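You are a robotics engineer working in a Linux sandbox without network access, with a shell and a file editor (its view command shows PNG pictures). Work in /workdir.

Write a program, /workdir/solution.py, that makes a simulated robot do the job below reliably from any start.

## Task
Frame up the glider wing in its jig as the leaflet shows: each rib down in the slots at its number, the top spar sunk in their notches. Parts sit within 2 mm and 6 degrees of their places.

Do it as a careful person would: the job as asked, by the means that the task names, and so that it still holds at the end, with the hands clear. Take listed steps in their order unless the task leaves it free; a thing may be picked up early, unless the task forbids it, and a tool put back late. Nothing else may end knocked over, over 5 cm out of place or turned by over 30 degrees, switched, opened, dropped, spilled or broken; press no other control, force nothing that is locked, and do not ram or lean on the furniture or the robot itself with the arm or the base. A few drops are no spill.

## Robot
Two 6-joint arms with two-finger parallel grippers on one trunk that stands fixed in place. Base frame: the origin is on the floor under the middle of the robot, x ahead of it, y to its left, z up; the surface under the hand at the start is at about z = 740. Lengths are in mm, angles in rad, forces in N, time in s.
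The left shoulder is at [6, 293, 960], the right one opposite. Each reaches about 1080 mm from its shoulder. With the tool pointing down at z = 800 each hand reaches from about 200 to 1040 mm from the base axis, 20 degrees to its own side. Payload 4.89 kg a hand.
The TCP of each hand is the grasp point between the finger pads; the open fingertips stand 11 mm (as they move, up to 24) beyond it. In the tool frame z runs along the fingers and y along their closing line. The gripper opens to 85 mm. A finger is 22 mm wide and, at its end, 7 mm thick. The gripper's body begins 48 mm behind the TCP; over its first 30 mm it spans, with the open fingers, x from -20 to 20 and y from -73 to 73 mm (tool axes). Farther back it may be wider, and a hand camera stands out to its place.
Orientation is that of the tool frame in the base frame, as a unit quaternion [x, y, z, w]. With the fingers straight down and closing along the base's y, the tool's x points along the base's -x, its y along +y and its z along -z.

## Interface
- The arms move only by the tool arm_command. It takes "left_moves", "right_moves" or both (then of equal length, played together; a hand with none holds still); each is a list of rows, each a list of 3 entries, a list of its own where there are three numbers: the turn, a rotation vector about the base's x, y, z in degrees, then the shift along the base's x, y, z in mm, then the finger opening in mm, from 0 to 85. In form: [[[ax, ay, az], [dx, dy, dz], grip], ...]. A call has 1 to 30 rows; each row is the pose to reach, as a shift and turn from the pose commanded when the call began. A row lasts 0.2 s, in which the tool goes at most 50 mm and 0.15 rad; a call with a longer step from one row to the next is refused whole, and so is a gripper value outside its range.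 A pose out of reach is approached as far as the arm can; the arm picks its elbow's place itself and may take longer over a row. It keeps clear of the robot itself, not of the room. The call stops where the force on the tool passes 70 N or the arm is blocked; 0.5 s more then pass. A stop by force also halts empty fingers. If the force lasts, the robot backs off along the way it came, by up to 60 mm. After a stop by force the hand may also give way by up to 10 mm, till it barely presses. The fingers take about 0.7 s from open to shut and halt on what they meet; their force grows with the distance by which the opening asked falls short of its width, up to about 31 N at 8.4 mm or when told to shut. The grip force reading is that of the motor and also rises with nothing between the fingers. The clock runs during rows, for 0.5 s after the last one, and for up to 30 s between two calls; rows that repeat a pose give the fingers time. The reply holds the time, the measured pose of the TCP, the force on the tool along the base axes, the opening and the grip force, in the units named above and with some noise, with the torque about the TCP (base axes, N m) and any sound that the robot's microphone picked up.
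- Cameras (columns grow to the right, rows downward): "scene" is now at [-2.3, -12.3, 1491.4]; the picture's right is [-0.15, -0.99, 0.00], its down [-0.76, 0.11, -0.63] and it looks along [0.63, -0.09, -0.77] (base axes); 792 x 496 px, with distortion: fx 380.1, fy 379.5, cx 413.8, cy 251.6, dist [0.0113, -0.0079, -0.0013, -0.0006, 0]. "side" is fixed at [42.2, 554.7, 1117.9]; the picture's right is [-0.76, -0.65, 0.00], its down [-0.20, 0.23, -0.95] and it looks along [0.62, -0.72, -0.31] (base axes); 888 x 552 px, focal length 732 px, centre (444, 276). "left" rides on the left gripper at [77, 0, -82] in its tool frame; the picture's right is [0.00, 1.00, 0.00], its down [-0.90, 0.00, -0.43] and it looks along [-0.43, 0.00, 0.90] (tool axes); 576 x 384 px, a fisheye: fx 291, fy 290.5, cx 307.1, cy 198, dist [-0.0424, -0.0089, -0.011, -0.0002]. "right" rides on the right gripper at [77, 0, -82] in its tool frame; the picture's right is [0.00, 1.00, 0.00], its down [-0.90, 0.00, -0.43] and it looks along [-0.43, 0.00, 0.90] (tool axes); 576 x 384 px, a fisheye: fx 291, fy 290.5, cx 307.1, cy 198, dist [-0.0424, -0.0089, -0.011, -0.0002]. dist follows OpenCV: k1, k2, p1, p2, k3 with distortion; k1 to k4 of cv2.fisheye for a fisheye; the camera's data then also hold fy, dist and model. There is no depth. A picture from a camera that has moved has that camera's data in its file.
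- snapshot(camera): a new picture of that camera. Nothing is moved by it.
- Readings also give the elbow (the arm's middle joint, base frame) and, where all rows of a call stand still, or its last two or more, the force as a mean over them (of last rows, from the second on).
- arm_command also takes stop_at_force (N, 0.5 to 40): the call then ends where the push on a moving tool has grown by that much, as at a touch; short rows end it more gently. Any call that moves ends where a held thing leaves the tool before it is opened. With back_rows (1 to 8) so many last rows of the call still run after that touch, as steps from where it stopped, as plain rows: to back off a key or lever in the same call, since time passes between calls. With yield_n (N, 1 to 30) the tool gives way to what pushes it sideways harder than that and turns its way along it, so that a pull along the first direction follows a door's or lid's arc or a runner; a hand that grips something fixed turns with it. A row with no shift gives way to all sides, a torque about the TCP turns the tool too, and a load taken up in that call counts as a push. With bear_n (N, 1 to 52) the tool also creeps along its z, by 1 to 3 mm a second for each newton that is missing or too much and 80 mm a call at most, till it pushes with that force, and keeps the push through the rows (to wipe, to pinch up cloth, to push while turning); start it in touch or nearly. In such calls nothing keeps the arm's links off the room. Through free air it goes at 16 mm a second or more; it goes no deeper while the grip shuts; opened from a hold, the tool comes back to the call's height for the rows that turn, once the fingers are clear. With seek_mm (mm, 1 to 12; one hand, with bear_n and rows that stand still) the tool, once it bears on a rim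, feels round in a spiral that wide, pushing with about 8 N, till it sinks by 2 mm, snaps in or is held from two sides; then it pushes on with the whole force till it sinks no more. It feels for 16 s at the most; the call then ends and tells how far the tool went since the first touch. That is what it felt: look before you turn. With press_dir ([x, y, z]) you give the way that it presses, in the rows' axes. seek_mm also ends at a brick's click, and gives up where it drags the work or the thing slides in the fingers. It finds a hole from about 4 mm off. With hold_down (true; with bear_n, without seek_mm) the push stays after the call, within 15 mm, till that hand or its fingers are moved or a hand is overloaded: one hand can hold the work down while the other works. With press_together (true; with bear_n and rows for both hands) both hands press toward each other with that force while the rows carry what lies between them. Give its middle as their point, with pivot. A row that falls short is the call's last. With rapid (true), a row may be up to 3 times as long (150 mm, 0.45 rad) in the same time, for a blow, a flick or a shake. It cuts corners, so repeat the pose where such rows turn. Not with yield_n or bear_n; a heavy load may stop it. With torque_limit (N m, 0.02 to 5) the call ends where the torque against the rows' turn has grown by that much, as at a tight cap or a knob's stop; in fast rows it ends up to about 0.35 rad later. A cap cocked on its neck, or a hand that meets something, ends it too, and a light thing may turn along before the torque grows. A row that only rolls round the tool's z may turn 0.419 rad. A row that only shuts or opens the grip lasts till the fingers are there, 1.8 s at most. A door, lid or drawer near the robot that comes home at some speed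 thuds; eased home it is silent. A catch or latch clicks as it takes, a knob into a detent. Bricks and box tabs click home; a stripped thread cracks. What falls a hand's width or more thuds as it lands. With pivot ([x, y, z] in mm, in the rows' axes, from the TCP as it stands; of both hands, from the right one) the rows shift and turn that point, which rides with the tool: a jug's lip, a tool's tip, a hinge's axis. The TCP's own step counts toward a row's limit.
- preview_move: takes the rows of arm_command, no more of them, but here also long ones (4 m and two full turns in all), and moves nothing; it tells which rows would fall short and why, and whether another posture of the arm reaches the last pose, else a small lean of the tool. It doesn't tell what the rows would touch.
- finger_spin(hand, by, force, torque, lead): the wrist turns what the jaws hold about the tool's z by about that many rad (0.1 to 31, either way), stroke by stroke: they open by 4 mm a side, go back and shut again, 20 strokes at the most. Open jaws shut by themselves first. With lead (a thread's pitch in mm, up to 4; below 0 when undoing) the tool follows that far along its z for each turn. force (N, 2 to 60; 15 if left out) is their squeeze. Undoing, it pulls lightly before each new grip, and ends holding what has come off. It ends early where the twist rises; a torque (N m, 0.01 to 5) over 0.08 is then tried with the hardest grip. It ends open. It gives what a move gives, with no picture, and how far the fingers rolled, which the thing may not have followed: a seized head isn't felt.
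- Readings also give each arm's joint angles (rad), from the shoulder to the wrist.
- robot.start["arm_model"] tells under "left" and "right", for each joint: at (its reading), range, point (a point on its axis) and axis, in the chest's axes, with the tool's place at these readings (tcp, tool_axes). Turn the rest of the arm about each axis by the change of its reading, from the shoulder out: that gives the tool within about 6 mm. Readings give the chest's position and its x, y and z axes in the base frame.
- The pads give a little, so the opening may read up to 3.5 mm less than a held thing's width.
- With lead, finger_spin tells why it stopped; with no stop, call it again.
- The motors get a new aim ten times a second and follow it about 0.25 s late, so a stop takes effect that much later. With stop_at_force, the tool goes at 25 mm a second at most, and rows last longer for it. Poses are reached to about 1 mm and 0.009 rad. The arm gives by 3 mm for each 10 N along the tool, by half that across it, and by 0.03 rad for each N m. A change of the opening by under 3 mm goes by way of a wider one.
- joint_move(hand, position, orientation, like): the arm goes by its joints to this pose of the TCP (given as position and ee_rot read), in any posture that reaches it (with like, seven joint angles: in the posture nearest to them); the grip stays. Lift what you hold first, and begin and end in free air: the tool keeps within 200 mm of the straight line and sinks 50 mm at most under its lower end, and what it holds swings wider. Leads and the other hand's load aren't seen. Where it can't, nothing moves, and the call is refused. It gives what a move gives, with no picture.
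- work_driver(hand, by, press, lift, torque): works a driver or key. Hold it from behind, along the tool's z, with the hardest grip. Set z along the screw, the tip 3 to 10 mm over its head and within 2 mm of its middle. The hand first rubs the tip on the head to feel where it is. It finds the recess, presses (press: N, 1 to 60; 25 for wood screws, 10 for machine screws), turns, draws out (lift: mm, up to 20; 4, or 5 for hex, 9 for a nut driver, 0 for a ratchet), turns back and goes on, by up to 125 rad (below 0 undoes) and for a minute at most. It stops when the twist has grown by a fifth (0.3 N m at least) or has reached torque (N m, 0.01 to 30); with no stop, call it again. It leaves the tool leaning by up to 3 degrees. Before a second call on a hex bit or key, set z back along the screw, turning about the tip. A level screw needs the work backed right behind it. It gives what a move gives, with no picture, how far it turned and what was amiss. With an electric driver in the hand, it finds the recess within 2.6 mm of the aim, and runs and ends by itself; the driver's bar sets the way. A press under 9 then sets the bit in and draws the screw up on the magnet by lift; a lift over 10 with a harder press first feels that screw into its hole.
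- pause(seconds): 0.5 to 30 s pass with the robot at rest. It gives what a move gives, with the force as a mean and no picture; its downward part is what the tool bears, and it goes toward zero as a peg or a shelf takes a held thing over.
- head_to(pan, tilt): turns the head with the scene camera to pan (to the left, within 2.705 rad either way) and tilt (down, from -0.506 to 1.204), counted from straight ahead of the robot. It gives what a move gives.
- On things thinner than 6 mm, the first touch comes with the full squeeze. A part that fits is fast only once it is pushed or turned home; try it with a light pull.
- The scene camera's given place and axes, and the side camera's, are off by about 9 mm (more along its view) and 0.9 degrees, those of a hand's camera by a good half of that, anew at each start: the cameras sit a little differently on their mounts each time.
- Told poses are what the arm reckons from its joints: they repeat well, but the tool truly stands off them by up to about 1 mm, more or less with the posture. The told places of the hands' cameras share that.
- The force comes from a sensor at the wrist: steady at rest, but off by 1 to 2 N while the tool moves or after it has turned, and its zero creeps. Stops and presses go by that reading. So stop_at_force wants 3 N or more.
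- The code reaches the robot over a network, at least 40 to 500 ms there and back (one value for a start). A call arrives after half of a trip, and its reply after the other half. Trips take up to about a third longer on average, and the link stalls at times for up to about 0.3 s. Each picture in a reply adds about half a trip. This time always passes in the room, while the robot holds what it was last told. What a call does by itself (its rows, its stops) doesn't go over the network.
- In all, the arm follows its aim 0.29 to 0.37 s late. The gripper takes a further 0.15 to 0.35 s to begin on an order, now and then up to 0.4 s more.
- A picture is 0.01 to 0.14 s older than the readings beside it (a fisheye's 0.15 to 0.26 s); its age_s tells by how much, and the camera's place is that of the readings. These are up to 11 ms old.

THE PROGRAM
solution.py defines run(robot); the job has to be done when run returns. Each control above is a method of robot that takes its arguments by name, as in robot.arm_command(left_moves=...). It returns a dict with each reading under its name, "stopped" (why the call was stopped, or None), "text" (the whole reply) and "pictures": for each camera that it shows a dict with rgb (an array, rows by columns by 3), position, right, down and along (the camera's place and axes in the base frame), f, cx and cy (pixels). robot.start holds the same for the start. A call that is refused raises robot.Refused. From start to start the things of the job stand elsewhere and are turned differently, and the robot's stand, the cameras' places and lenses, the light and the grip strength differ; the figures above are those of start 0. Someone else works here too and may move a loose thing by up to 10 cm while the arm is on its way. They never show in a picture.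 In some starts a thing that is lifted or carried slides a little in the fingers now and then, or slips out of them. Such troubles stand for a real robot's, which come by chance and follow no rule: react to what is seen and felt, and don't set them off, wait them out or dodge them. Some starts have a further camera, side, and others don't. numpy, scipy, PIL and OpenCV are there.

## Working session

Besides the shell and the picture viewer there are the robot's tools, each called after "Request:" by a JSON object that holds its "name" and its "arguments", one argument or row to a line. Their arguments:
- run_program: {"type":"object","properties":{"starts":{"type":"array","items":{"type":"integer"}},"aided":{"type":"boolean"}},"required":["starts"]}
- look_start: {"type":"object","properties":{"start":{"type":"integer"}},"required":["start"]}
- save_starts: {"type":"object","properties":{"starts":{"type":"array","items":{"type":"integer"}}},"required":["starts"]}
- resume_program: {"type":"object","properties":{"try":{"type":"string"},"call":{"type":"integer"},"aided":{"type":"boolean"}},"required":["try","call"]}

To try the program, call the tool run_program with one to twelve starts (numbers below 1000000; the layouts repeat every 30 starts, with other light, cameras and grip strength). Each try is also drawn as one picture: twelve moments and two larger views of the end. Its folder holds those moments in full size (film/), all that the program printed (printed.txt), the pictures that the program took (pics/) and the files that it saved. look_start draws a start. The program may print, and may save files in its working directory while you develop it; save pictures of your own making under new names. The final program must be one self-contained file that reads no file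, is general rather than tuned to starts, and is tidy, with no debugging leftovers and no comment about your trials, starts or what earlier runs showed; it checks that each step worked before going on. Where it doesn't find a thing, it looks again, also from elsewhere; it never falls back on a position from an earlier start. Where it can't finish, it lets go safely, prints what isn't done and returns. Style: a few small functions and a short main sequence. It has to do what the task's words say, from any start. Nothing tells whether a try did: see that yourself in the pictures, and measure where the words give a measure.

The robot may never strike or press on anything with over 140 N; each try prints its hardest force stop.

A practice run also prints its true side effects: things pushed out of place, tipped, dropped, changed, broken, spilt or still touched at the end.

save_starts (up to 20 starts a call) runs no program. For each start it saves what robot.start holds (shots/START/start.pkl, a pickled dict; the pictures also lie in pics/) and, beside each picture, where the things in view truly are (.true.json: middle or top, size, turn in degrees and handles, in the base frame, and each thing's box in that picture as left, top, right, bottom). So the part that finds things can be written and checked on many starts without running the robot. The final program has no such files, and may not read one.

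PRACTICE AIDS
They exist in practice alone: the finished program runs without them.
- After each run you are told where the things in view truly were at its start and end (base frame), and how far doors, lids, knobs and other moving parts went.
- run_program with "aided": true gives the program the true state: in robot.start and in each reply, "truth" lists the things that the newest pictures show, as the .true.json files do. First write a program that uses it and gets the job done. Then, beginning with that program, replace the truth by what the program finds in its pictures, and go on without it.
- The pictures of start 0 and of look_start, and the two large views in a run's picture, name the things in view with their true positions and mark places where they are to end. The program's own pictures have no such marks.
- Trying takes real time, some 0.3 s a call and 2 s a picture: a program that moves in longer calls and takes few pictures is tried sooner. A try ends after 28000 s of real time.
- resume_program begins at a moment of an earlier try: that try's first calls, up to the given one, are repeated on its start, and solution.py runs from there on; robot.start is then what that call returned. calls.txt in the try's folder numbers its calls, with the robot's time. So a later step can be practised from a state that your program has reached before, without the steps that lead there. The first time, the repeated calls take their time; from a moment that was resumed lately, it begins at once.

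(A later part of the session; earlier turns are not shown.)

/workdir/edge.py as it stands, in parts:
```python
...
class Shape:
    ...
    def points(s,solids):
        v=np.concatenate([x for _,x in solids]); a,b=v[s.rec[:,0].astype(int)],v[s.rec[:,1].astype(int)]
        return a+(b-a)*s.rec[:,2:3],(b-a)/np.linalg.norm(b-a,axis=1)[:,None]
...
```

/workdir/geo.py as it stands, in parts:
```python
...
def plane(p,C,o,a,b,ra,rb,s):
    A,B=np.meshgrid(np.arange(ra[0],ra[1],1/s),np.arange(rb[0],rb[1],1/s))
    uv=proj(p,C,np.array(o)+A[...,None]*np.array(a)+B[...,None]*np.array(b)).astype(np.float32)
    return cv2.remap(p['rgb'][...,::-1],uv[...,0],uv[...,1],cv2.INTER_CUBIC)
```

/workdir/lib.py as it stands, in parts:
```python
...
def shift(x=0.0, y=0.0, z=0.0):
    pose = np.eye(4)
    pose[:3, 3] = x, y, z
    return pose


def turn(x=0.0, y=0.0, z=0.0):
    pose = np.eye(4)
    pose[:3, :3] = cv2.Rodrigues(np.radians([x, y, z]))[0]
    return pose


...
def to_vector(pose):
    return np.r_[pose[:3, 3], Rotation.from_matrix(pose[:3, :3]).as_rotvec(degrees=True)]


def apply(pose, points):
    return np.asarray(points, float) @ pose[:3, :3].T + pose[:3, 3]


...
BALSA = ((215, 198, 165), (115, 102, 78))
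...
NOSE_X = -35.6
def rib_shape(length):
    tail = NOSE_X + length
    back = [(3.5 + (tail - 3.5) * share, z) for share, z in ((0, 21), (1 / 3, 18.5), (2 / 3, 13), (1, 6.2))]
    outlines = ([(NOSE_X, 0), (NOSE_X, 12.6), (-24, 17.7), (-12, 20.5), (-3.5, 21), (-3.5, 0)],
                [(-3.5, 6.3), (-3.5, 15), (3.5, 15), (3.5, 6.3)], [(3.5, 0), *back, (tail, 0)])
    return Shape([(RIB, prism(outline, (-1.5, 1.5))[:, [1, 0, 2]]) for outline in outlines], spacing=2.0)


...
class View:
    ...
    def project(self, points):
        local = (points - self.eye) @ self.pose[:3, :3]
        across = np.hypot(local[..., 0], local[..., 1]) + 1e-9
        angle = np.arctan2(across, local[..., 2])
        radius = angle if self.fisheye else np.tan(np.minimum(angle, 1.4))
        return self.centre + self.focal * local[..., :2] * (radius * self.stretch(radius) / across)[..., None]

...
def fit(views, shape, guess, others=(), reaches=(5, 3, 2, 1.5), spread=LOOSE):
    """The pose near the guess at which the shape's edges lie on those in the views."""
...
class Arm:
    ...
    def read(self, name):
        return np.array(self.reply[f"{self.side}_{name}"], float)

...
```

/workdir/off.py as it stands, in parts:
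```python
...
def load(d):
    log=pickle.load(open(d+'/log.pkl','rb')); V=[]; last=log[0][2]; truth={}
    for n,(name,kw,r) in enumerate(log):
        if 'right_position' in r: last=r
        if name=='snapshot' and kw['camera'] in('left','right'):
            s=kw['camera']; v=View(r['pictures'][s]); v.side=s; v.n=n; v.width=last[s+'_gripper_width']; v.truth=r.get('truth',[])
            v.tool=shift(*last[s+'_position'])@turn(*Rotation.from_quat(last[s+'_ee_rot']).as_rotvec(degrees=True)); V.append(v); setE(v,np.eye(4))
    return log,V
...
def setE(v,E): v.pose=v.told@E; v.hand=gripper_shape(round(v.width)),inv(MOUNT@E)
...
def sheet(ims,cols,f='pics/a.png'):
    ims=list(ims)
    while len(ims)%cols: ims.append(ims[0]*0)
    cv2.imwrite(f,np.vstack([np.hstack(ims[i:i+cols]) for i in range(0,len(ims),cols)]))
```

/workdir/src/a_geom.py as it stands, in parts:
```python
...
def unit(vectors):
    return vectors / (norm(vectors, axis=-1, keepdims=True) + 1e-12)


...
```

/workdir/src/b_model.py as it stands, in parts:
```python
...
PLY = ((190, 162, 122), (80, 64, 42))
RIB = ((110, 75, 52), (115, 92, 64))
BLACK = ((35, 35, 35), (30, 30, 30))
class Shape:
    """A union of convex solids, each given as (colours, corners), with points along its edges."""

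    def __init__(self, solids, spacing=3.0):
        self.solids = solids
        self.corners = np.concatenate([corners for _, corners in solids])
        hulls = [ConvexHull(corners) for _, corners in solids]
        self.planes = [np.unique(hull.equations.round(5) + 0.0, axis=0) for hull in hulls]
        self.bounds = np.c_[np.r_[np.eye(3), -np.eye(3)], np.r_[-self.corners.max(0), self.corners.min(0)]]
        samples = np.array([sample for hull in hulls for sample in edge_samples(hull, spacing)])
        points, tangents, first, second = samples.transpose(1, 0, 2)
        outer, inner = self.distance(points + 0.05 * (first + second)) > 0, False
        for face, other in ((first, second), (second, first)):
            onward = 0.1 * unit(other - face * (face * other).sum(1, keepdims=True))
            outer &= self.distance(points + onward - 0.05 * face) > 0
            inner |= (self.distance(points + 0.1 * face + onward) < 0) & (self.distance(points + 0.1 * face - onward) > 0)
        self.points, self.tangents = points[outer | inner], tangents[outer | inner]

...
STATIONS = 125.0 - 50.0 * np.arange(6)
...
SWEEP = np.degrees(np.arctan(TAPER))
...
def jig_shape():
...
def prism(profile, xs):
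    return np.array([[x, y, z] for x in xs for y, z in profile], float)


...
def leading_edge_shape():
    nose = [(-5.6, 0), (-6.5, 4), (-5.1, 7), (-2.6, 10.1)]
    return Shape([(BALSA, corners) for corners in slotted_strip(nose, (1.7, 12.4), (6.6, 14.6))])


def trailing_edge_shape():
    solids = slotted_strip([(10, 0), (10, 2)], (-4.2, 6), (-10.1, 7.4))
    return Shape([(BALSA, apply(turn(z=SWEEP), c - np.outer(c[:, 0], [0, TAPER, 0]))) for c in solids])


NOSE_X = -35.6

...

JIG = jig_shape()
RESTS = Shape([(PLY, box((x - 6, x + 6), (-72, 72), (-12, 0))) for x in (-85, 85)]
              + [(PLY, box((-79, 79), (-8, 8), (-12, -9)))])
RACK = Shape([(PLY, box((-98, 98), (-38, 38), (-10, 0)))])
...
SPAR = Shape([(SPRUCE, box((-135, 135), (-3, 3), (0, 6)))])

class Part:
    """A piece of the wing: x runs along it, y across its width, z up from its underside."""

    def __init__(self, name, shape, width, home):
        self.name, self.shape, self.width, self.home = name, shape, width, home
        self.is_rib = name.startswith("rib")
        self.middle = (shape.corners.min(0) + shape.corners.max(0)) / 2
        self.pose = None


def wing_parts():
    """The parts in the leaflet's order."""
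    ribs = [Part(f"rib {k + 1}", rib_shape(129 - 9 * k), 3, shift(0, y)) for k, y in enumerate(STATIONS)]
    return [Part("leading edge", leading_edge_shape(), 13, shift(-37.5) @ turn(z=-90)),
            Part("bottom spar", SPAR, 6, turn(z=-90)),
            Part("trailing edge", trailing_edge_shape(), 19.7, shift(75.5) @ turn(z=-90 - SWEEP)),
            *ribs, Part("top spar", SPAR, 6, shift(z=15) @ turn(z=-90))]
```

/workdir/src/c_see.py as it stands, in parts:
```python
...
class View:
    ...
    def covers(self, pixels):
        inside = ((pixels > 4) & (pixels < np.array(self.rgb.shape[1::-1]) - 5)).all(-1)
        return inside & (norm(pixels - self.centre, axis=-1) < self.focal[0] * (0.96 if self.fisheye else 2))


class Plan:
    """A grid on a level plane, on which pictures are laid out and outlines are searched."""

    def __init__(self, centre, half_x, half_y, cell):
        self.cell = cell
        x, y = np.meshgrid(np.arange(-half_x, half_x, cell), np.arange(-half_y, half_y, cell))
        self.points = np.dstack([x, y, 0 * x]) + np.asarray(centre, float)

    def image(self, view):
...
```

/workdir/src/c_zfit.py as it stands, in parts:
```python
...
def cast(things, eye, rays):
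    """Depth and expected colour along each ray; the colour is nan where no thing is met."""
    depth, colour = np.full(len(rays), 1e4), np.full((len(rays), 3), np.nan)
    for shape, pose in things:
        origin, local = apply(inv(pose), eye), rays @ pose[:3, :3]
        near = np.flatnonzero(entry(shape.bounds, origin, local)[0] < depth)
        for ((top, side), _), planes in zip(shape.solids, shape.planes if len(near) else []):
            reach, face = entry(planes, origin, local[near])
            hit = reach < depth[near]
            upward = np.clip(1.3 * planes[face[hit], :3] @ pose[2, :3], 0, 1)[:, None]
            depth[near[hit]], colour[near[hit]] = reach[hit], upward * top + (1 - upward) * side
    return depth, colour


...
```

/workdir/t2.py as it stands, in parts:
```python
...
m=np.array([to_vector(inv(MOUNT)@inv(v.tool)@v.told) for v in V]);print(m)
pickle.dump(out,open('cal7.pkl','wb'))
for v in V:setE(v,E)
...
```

View /workdir/pics/a.png

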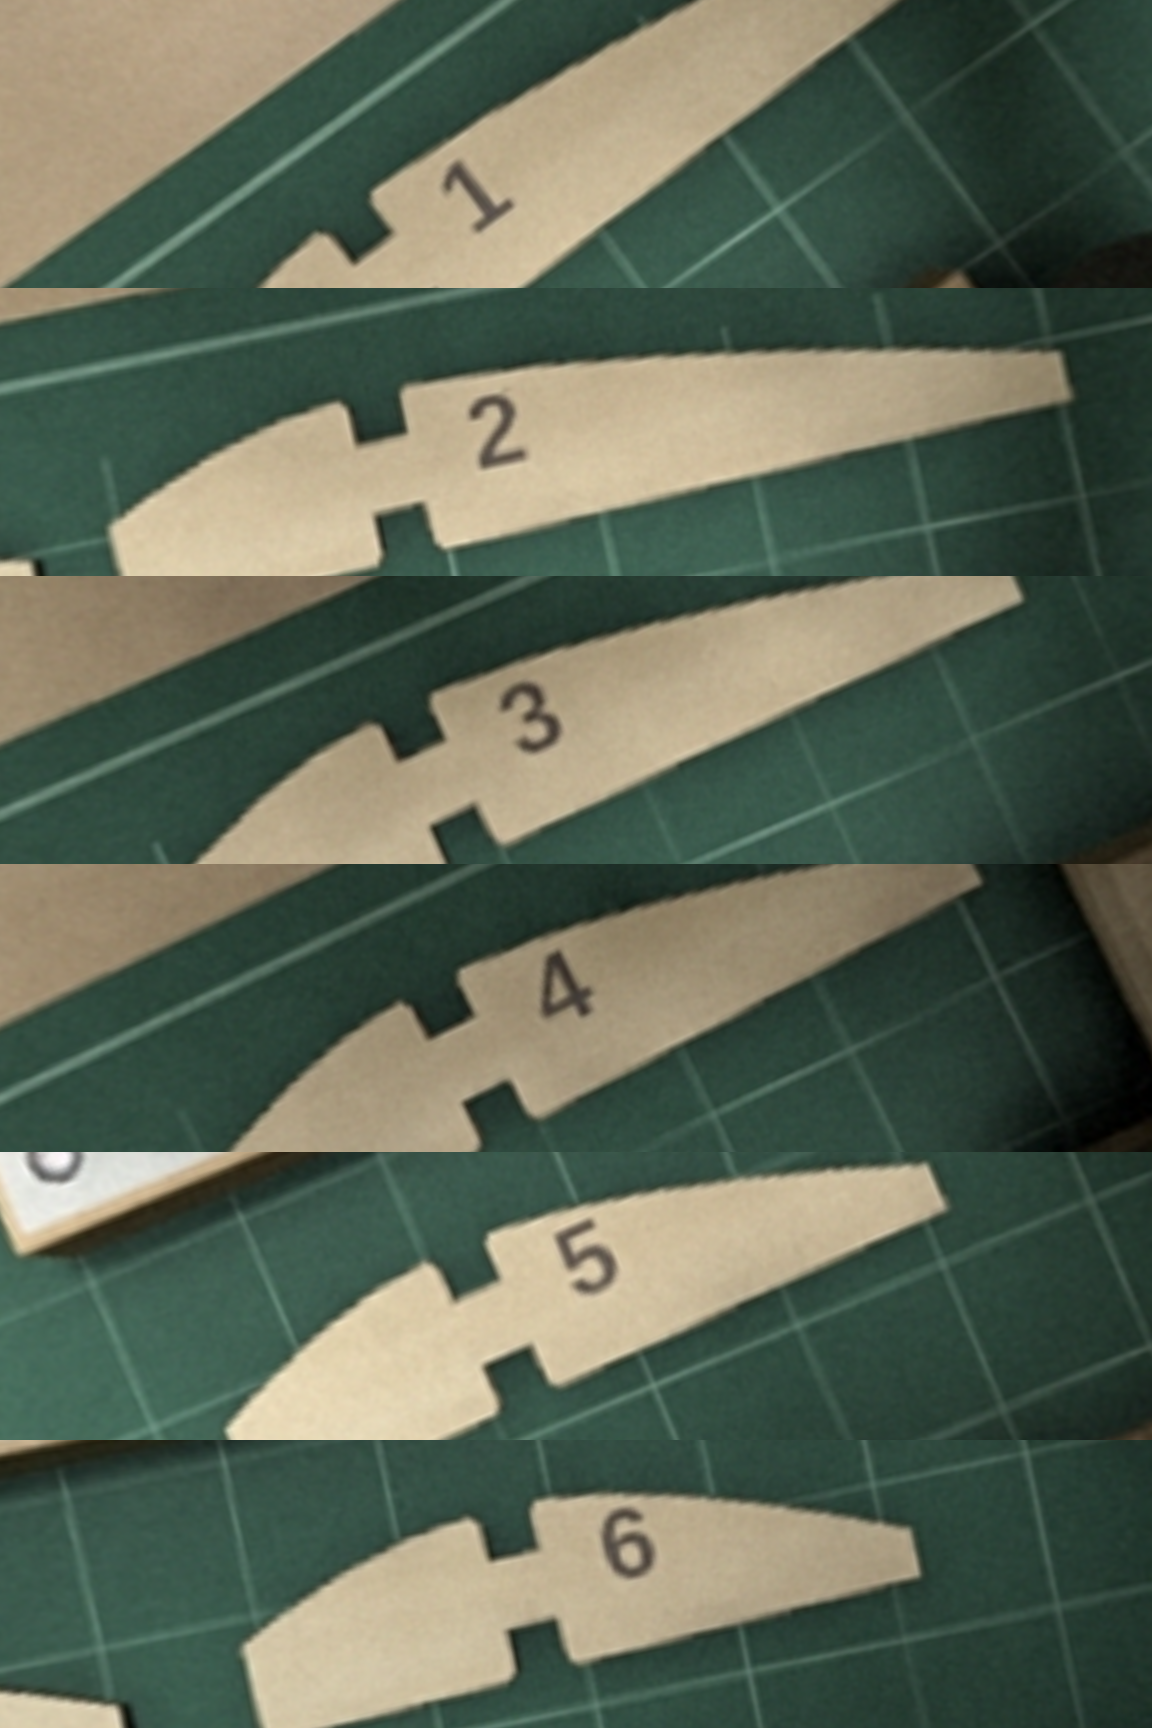

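```bash
cd /workdir && cat > t3.py <<'E'
from off import *
log,V=load('runs/008_start4')
E,J=pickle.load(open('cal8.pkl','rb'))
for v in V:setE(v,E)
C=[(489,-340,180),(490,-205,180),(488,-69,180),(491,47,180),(587,-270,90),(692,-269,90)]
ims=[]
for k,(x,y,a) in enumerate(C):
    Ln=129-9*k; sh=rib_shape(Ln); sh.solids=[(BALSA,c) for _,c in sh.solids]
    g=shift(x-1,y,742.5)@turn(z=a-90)@turn(x=-90)@shift(-(NOSE_X+Ln/2),0,-10.5)
    P=fit(V[4+2*k:6+2*k],sh,g,(),(8,6,4,3,2,1.5),(10,10,1,.1,.1,10))
    print(to_vector(inv(g)@P))
    v=V[4+2*k]; xs=np.arange(-42,102,0.1); zs=np.arange(-3,25,0.1); X,Z=np.meshgrid(xs,zs)
    im=cv2.remap(v.light,v.project(apply(P,np.dstack([X,0*X-1.5,Z]))).astype(np.float32),None,cv2.INTER_CUBIC).clip(0,255)
    r=im[...,0]
    def cross(p,c):
        lo,hi=np.percentile(p,3),np.percentile(p,90); s=p>(lo+hi)/2
        return c[np.flatnonzero(s[1:]!=s[:-1])]+0.05
    T=NOSE_X+Ln
    print('rib',k+1,'tops',[(round(x,1),cross(r[:,int((x+42)*10)],zs).round(1).tolist()) for x in (-34.5,-30,-24,-18,-12,-6,0,6,*(T*np.array([.2,.4,.6,.8])),T-1.5)])
    print('   rows',[(z,cross(r[int((z+3)*10)],xs).round(1).tolist()) for z in (0.6,1.2,2,4,11,17,19,20,20.6)])
    ims.append(np.uint8(255*(im/255)**.7)[::-1,:,::-1])
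sheet(ims[:3]+ims[5:],1)
E
OMP_NUM_THREADS=1 python3 t3.py | sed 's/np.float64//g'
```

```text
[ 0.71  0.7  -1.14 -0.   -0.12 -0.62]
rib 1 tops [(-34.5, [-1.1, 12.1]), (-30, [-1.0, 14.1]), (-24, [-0.8, 16.3]), (-18, [-0.7, 18.3]), (-12, [-0.4, 19.7]), (-6, [-0.3, 20.4]), (0, [6.1, 14.7]), (6, [0.1, 20.7]), ((18.7), [0.2, 20.0]), ((37.4), [0.7, 18.0]), ((56.0), [1.3, 15.3]), ((74.7), [1.7, 12.0]), (91.9, [2.2, 8.3])]
   rows [(0.6, [-35.6, -3.2, 4.1, 35.5, 35.6, 35.8]), (1.2, [-35.6, -3.0, 3.7, 52.1]), (2, [-35.6, -3.0, 3.6, 71.5, 71.6, 71.7]), (4, [-35.7, -3.0, 3.6, 75.5]), (11, [-35.7, 13.8, 15.3, 77.2]), (17, [-22.6, -3.2, 3.2, 13.3, 15.0, 44.1]), (19, [-15.4, -3.4, 3.2, 28.5]), (20, [-11.1, -3.8, 3.4, 22.3]), (20.6, [-41.8, -41.1, -37.0, -36.7, -10.5, -3.9, 3.4, 16.2])]
[ 0.81  0.29 -1.31 -0.   -0.15 -0.31]
rib 2 tops [(-34.5, [-1.1, 12.0]), (-30, [-0.9, 14.0]), (-24, [-0.8, 16.3]), (-18, [-0.7, 18.2]), (-12, [-0.4, 19.7]), (-6, [-0.4, 20.4]), (0, [6.1, 14.8]), (6, [-0.0, 20.5]), ((16.9), [0.2, 19.8]), ((33.8), [0.6, 17.8]), ((50.6), [1.0, 15.1]), ((67.5), [1.4, 11.7]), (82.9, [1.7, 8.1])]
   rows [(0.6, [-35.4, -3.4, 3.9, 34.0, 34.1, 35.3]), (1.2, [-35.4, -3.2, 3.6, 54.8]), (2, [-35.6, -3.2, 3.6, 78.0, 78.5, 78.8]), (4, [-35.6, -3.2, 3.5, 83.8]), (11, [-35.8, 11.9, 13.4, 69.7]), (17, [-22.3, -3.6, 3.2, 12.5, 15.2, 39.8]), (19, [-15.0, -3.6, 3.2, 25.8]), (20, [-12.0, -3.9, 3.1, 16.5]), (20.6, [-25.6, -24.7, -22.9, -18.4, -17.8, -16.2, -15.6, -8.6, -3.8, 2.9, 15.9])]
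[ 0.85  0.43 -1.41 -0.   -0.09 -0.97]
rib 3 tops [(-34.5, [-0.8, 12.5]), (-30, [-0.5, 14.5]), (-24, [-0.4, 16.8]), (-18, [-0.4, 18.6]), (-12, [-0.1, 20.1]), (-6, [-0.0, 20.6]), (0, [6.3, 15.1]), (6, [0.2, 21.0]), ((15.1), [0.5, 9.3, 10.6, 12.4, 15.0, 15.6, 17.8, 20.2]), ((30.2), [0.9, 17.9]), ((45.2), [1.2, 15.2]), ((60.3), [1.4, 11.7]), (73.9, [1.7, 8.1])]
   rows [(0.6, [-35.7, -3.6, 4.3, 23.9]), (1.2, [-35.7, -3.1, 3.9, 47.1]), (2, [-35.6, -3.1, 3.8, 75.2]), (4, [-35.7, -3.1, 3.6, 75.3]), (11, [-35.8, 11.4, 12.6, 15.3, 16.9, 62.9]), (17, [-23.5, -3.4, 3.3, 11.9, 16.0, 36.7]), (19, [-16.7, -3.5, 3.2, 25.1]), (20, [-13.2, -3.6, 3.4, 17.9]), (20.6, [-11.9, -3.6, 3.2, 16.0])]
[ 0.53  0.17 -0.7   0.   -0.07 -1.31]
rib 4 tops [(-34.5, [-1.5, 11.6]), (-30, [-1.4, 13.7]), (-24, [-1.2, 16.1]), (-18, [-0.9, 17.9]), (-12, [-0.7, 19.5]), (-6, [-0.6, 20.2]), (0, [5.9, 14.6]), (6, [-0.2, 20.6]), ((13.3), [0.2, 10.7, 11.7, 13.6, 15.6, 20.0]), ((26.6), [0.5, 17.9]), ((39.8), [1.1, 15.1]), ((53.1), [1.6, 11.6]), (64.9, [1.9, 8.2])]
   rows [(0.6, [-35.6, -3.1, 4.1, 30.1, 30.9, 31.4]), (1.2, [-35.6, -3.0, 3.8, 43.3]), (2, [-35.6, -3.0, 3.7, 54.7, 55.1, 56.5]), (4, [-35.7, -3.0, 3.7, 65.8]), (11, [-35.9, 11.0, 17.5, 54.7]), (17, [-21.7, -3.5, 3.3, 14.2, 16.2, 30.8]), (19, [-14.5, -3.5, 3.2, 20.3]), (20, [-10.1, -3.9, 3.2, 15.5]), (20.6, [-18.5, -18.3, -14.5, -9.6, -3.6, 3.0, 10.7])]
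[ 1.12 -0.16  0.81  0.   -0.09  0.06]
rib 5 tops [(-34.5, [-0.9, 12.1]), (-30, [-0.8, 14.1]), (-24, [-0.6, 16.5]), (-18, [-0.4, 18.5]), (-12, [-0.3, 19.9]), (-6, [-0.0, 20.6]), (0, [6.4, 15.0]), (6, [0.3, 20.9]), ((11.5), [0.5, 10.1, 11.1, 13.1, 17.3, 20.3]), ((23.0), [0.6, 18.2]), ((34.4), [1.0, 15.2]), ((45.9), [1.4, 11.7]), (55.9, [1.5, 8.0])]
   rows [(0.6, [-35.3, -3.5, 4.0, 22.3]), (1.2, [-35.3, -3.3, 3.6, 39.3]), (2, [-35.4, -3.1, 3.5, 57.2]), (4, [-35.5, -3.3, 3.4, 57.2]), (11, [-35.7, 11.3, 12.4, 15.2, 16.7, 47.2]), (17, [-22.7, -3.4, 3.0, 11.4, 16.2, 27.3]), (19, [-16.0, -3.6, 3.0, 18.2]), (20, [-12.1, -3.8, 2.9, 14.1]), (20.6, [-16.2, -13.0, -3.5, -1.4, 0.5, 1.0, 1.7, 2.7, 14.4, 14.9, 16.0, 34.1, 35.4, 53.5, 54.8])]
[ 1.87 -3.93  0.38 -0.   -0.05 -3.48]
rib 6 tops [(-34.5, [-1.2, 11.6]), (-30, [-1.0, 13.8]), (-24, [-0.7, 16.2]), (-18, [-0.5, 18.0]), (-12, [-0.2, 19.6]), (-6, [0.1, 20.3]), (0, [6.5, 14.7]), (6, [0.7, 20.4]), ((9.7), [0.8, 20.0]), ((19.4), [1.3, 17.8]), ((29.0), [1.7, 14.8]), ((38.7), [2.0, 11.1]), (46.9, [-2.8, -1.2, -0.5, 8.8])]
   rows [(0.6, [-35.4, -3.9, 4.3, 6.0]), (1.2, [-35.5, -3.4, 3.6, 17.9]), (2, [-35.7, -3.3, 3.4, 37.6]), (4, [-35.7, -3.3, 3.1, 46.2]), (11, [-35.7, 10.8, 12.2, 14.4, 15.8, 38.5]), (17, [-21.9, -3.8, 2.5, 11.8, 14.7, 21.9]), (19, [-14.7, -3.9, 2.5, 14.3]), (20, [-41.8, -41.2, -34.1, -32.6, -14.5, -13.6, -10.7, -3.9, 2.2, 12.7, 24.1, 24.7, 42.6, 43.4, 60.8, 61.5, 96.8]), (20.6, [-15.7, -15.4, -4.1, -3.4, -1.5, -1.3, 8.9, 9.1, 9.5, 12.3, 13.5, 13.9, 16.0, 17.2, 18.1, 18.8, 20.0, 20.6, 22.2, 22.7, 28.3, 28.5, 28.9, 30.0, 31.8, 32.5, 33.7, 36.6, 37.1, 38.3, 39.6, 42.4, 43.7, 44.2, 44.6, 45.5, 46.1, 46.4, 47.7, 48.3, 49.3, 49.8, 51.0, 51.4, 52.9, 60.5, 61.7, 79.0, 79.2, 89.2, 90.0, 96.6])]
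```

```bash
cd /workdir && python3 - <<'E'
import re
s=open('src/b_model.py').read()
s=s.replace('RIB = ((110, 75, 52), (115, 92, 64))','BURNT = ((110, 75, 52), (60, 42, 30))')
s=s.replace('''    def __init__(self, solids, spacing=3.0):''','''    def __init__(self, solids, spacing=3.0, flanks=None):''')
s=s.replace('''        self.bounds =''','''        self.paints = [np.array([flanks if flanks and abs(plane[1]) > 0.9 else colours for plane in planes])
                       for (colours, _), planes in zip(solids, self.planes)]
        self.bounds =''')
a=s.index('NOSE_X = -35.6'); b=s.index('JIG = jig_shape()')
s=s[:a]+'''NOSE_X = -35.7


def rib_shape(length):
    tail = NOSE_X + length
    back = [(tail * share, z) for share, z in ((0.2, 19.8), (0.4, 17.4), (0.7, 12.3), (1, 6))]
    outlines = ([(NOSE_X, 0), (NOSE_X, 12.7), (-24, 17.3), (-13, 20.2), (-3.3, 21), (-3.3, 0)],
                [(-3.3, 6.3), (-3.3, 15), (3.3, 15), (3.3, 6.3)], [(3.3, 0), (3.3, 21), *back, (tail, 0)])
    return Shape([(BURNT, prism(outline, (-1.5, 1.5))[:, [1, 0, 2]]) for outline in outlines], 2.0, flanks=BALSA)


'''+s[b:]
a=s.index('class Part:')
s=s[:a]+'''class Part:
    """A piece of the wing: x runs along it, y across its width, z up from its underside."""

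    def __init__(self, name, shape, width, home, entry, tip_z, rolls):
        self.name, self.shape, self.width = name, shape, width
        self.home = home  # its place in the jig
        self.entry = entry  # how far over that place its guides begin
        self.tip_z = tip_z  # how far down on it the fingertips reach
        self.rolls = rolls  # the turns about its length in which it can lie
        self.is_rib = name.startswith("rib")
        self.length = np.ptp(shape.corners[:, 0])
        self.middle = (shape.corners.min(0) + shape.corners.max(0)) / 2
        self.pose = None

    def rolled(self, roll):
        """The pose in which the part lies on the plane z = 0 with its middle over the origin."""
        corners = apply(turn(x=roll), self.shape.corners)
        low, high = corners.min(0), corners.max(0)
        return shift(*-(low + high)[:2] / 2, -low[2]) @ turn(x=roll)


def wing_parts():
    """The parts in the leaflet's order."""
    spanwise = turn(z=-90)
    return [Part("leading edge", leading_edge_shape(), 13, shift(-37.5) @ spanwise, 7, -2, (0, -90, 77, 153)),
            Part("bottom spar", SPAR, 6, spanwise, 5, -1, (0,)),
            Part("trailing edge", trailing_edge_shape(), 19.7, shift(75.5) @ turn(z=-SWEEP) @ spanwise, 5, -2, (0, 165)),
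            *[Part(f"rib {k + 1}", rib_shape(128.7 - 9 * k), 3, shift(0, y), 14.6, 8.5, (90, -90))
              for k, y in enumerate(STATIONS)],
            Part("top spar", SPAR, 6, shift(z=15) @ spanwise, 6, -1, (0,))]


'''
open('src/b_model.py','w').write(s)

s=open('src/c_see.py').read()
a=s.index('class Plan:')
s=s[:a].rstrip()+'''

    def unhidden(self):
        """1 where the picture shows the room, 0 where it shows the camera's own fingers."""
        mask = np.ones(self.rgb.shape[:2], np.float32)
        for _, corners in self.hand[0].solids[:6] if self.hand else []:
            cv2.fillConvexPoly(mask, cv2.convexHull(np.int32(self.project(apply(self.pose @ self.hand[1], corners)))), 0)
        return cv2.erode(mask, np.ones((13, 13)))

    def sample(self, points):
        """The colours seen at a grid of points, and whether each is in sight."""
        pixels = np.float32(self.project(points))
        return (cv2.remap(self.rgb, pixels, None, cv2.INTER_LINEAR),
                cv2.remap(self.unhidden(), pixels, None, cv2.INTER_NEAREST) * self.covers(pixels))


class Plan:
    """A map of a level plane, pieced together from the views that look down on it most steeply."""

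    def __init__(self, views, centre, half_x, half_y, cell):
        x, y = np.meshgrid(np.arange(-half_x, half_x, cell), np.arange(-half_y, half_y, cell))
        self.views, self.cell, self.points = views, cell, np.dstack([x, y, 0 * x]) + centre
        total, weights = 0, 1e-30
        for view in views:
            colours, seen = view.sample(self.points)
            weight = (seen * unit(view.eye - self.points)[..., 2] ** 60)[..., None]
            total, weights = total + weight * colours, weights + weight
        self.rgb = np.float32(total / weights)
        self.warmth = np.log((self.rgb[..., 0] + 10) / (self.rgb[..., 1] + 10))

    def kernel(self, outlines, angle):
        """Mean over the turned outlines less the mean over a rim around them."""
        flat = [apply(turn(z=angle), corners)[:, :2] / self.cell for corners in outlines]
        reach = round(8 / self.cell)
        half = np.abs(np.concatenate(flat)).max(0).astype(int) + reach + 2
        inner = np.zeros(2 * half[::-1] + 1, np.float32)
        for corners in flat:
            cv2.fillConvexPoly(inner, cv2.convexHull(np.int32((corners + half) * 16)), 1, shift=4)
        outer = cv2.dilate(inner, cv2.getStructuringElement(cv2.MORPH_ELLIPSE, (2 * reach + 1,) * 2)) - inner
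        return inner / inner.sum() - outer / outer.sum()

    def spot(self, shape, colours, warmth, angles):
        """Score and rough pose of a shape whose solids of these colours are warmer than their surroundings."""
        likeness = np.float32(np.interp(self.warmth, warmth, (0, 1)))
        outlines = [corners for paint, corners in shape.solids if paint is colours]
        found = []
        for angle in angles:
            _, score, _, cell = cv2.minMaxLoc(cv2.filter2D(likeness, -1, self.kernel(outlines, angle)))
            found.append((score, shift(*self.points[cell[::-1]]) @ turn(z=angle)))
        return best(found)

    def bars(self, length, width, taken, count):
        """Poses of the clearest bars of pale wood, leaving out the (shape, pose) things that are taken."""
        wood = np.interp(self.warmth, (-0.1, -0.02, 0.3, 0.45), (0, 1, 1, 0)) * np.interp(self.rgb[..., 0], (90, 130), (0, 1))
        for shape, pose in taken:
            cells = (apply(pose, shape.corners) - self.points[0, 0])[:, :2] / self.cell
            cv2.fillConvexPoly(wood, cv2.convexHull(np.int32(cells.round())), 0)
        layers, size = np.float32(np.dstack([self.rgb, wood])), int(np.hypot(*wood.shape))
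        side, long, found = round((width / 2 + 3.5) / self.cell), round(length / self.cell) | 1, []
        for angle in np.arange(0, 180, 400 / length):
            frame = shift(*np.array(wood.shape[::-1]) / 2) @ turn(z=angle) @ shift(-size / 2, -size / 2)
            turned = cv2.blur(cv2.warpAffine(layers, inv(frame)[:2, [0, 1, 3]], (size, size)), (5, 1))
            steps = [turned - np.roll(turned, k, axis=0) for k in (-side, side)]
            contrast = np.sqrt(cv2.transform(steps[0] * steps[1], np.float32([[1, 1, 1, 0]])).clip(0))
            ridge = turned[..., 3] * contrast / (contrast + 25)
            thick = round(width / 2 / self.cell) | 1
            score = 2.5 * cv2.blur(ridge, (long, thick)) - 1.5 * cv2.blur(ridge, (long + 20, thick)) * (1 + 20 / long)
            for _ in range(3):
                _, top, _, cell = cv2.minMaxLoc(score)
                found.append((top, shift(*self.points[0, 0] + self.cell * apply(frame, (*cell, 0))) @ turn(z=angle)))
                cv2.ellipse(score, (cell, (long, 3 * side), 0), 0, -1)
        chosen = []
        for top, pose in sorted(found, key=lambda bar: -bar[0]):
            if all(norm((inv(other) @ pose)[:2, 3] / (length / 3, 9)) > 1 for other in chosen):
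                chosen.append(pose)
                if len(chosen) == count:
                    break
        return chosen


'''
open('src/c_see.py','w').write(s)
s=open('src/c_zfit.py').read()
s=s.replace('''for ((top, side), _), planes in zip(shape.solids, shape.planes if len(near) else []):''','''for paints, planes in zip(shape.paints, shape.planes if len(near) else []):''')
s=s.replace('''            depth[near[hit]], colour[near[hit]] = reach[hit], upward * top + (1 - upward) * side''','''            depth[near[hit]] = reach[hit]
            colour[near[hit]] = upward * paints[face[hit], 0] + (1 - upward) * paints[face[hit], 1]''')
open('src/c_zfit.py','w').write(s)
s=open('src/a_geom.py').read()
s=s.replace('''DOWN =''','''def best(scored):
    return max(scored, key=lambda item: item[0])


DOWN =''')
open('src/a_geom.py','w').write(s)
E
cat > t4.py <<'E'
from off import *
cal=pickle.load(open('cal7.pkl','rb'));ims=[]
for d,(E,J) in cal.items():
    log,V=load(d)
    for v in V:setE(v,E)
    t=time.time()
    pl=Plan([V[i] for i in (0,1,5,6)],apply(J,(0,0,-4)),330,450,1.5)
    a=np.uint8(pl.rgb[...,::-1]).copy()
    r=pl.spot(RACK,PLY,(-0.2,0.05),range(0,180,3)); s=pl.spot(RESTS,PLY,(-0.2,0.05),range(0,180,3))
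    t1=time.time()
    B=pl.bars(270,13,[],7)
    print(d[-2:],round(r[0],2),to_vector(inv(J)@r[1]).round(),round(s[0],2),to_vector(inv(J)@s[1]).round(),round(t1-t,1),round(time.time()-t1,1))
    for k,b in enumerate(B):
        p=np.int32((apply(b,[(-135,0,0),(135,0,0)])-pl.points[0,0])[:,:2]/1.5)
        cv2.line(a,tuple(map(int,p[0])),tuple(map(int,p[1])),(255,0,255),1); cv2.putText(a,str(k),tuple(map(int,p[1])),0,0.5,(0,0,255),1)
    ims.append(a)
sheet(ims,4)
E
OMP_NUM_THREADS=1 python3 t4.py
```

```text
30 0.84 [  32. -261.   -4.   -0.    0.    0.] 0.51 [ 31. 240.  -4.  -0.   0.   0.] 1.1 1.6
32 0.86 [  32. -261.   -4.    0.   -0.    0.] 0.45 [ 31. 246.  -4.  -0.  -0. 177.] 1.1 1.6
37 0.85 [  31. -263.   -4.    0.   -0.   -0.] 0.52 [ 32. 244.  -4.   0.  -0.  -0.] 1.1 1.6
38 0.84 [  32. -261.   -4.    0.    0.    0.] 0.49 [ 31. 245.  -4.   0.   0.   0.] 1.1 1.7
42 0.83 [  32. -261.   -4.   -0.   -0.    0.] 0.48 [ 31. 239.  -4.  -0.  -0.   0.] 1.1 1.6
43 0.84 [  31. -261.   -4.    0.   -0.   -0.] 0.54 [ 30. 244.  -4.   0.  -0.  -0.] 1.0 1.5
44 0.79 [  32. -261.   -4.   -0.   -0.    0.] 0.47 [ 31. 243.  -4.  -0.  -0.   0.] 1.1 1.5
51 0.82 [  31. -261.   -4.   -0.    0.   -0.] 0.44 [ 32. 237.  -4.  -0.   0.  -0.] 1.1 1.8
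52 0.81 [  31. -261.   -4.   -0.    0.   -0.] 0.45 [ 32. 244.  -4.  -0.   0.  -0.] 1.2 1.7
56 0.83 [  32. -261.   -4.    0.    0.    0.] 0.51 [ 31. 245.  -4.   0.   0.   0.] 1.1 1.8
57 0.83 [  33. -261.   -4.   -0.    0.    0.] 0.46 [ 31. 240.  -4.  -0.   0.   0.] 1.1 1.9
59 0.83 [  31. -261.   -4.    0.    0.   -0.] 0.47 [ 32. 247.  -4.   0.   0.   3.] 1.1 1.7
```

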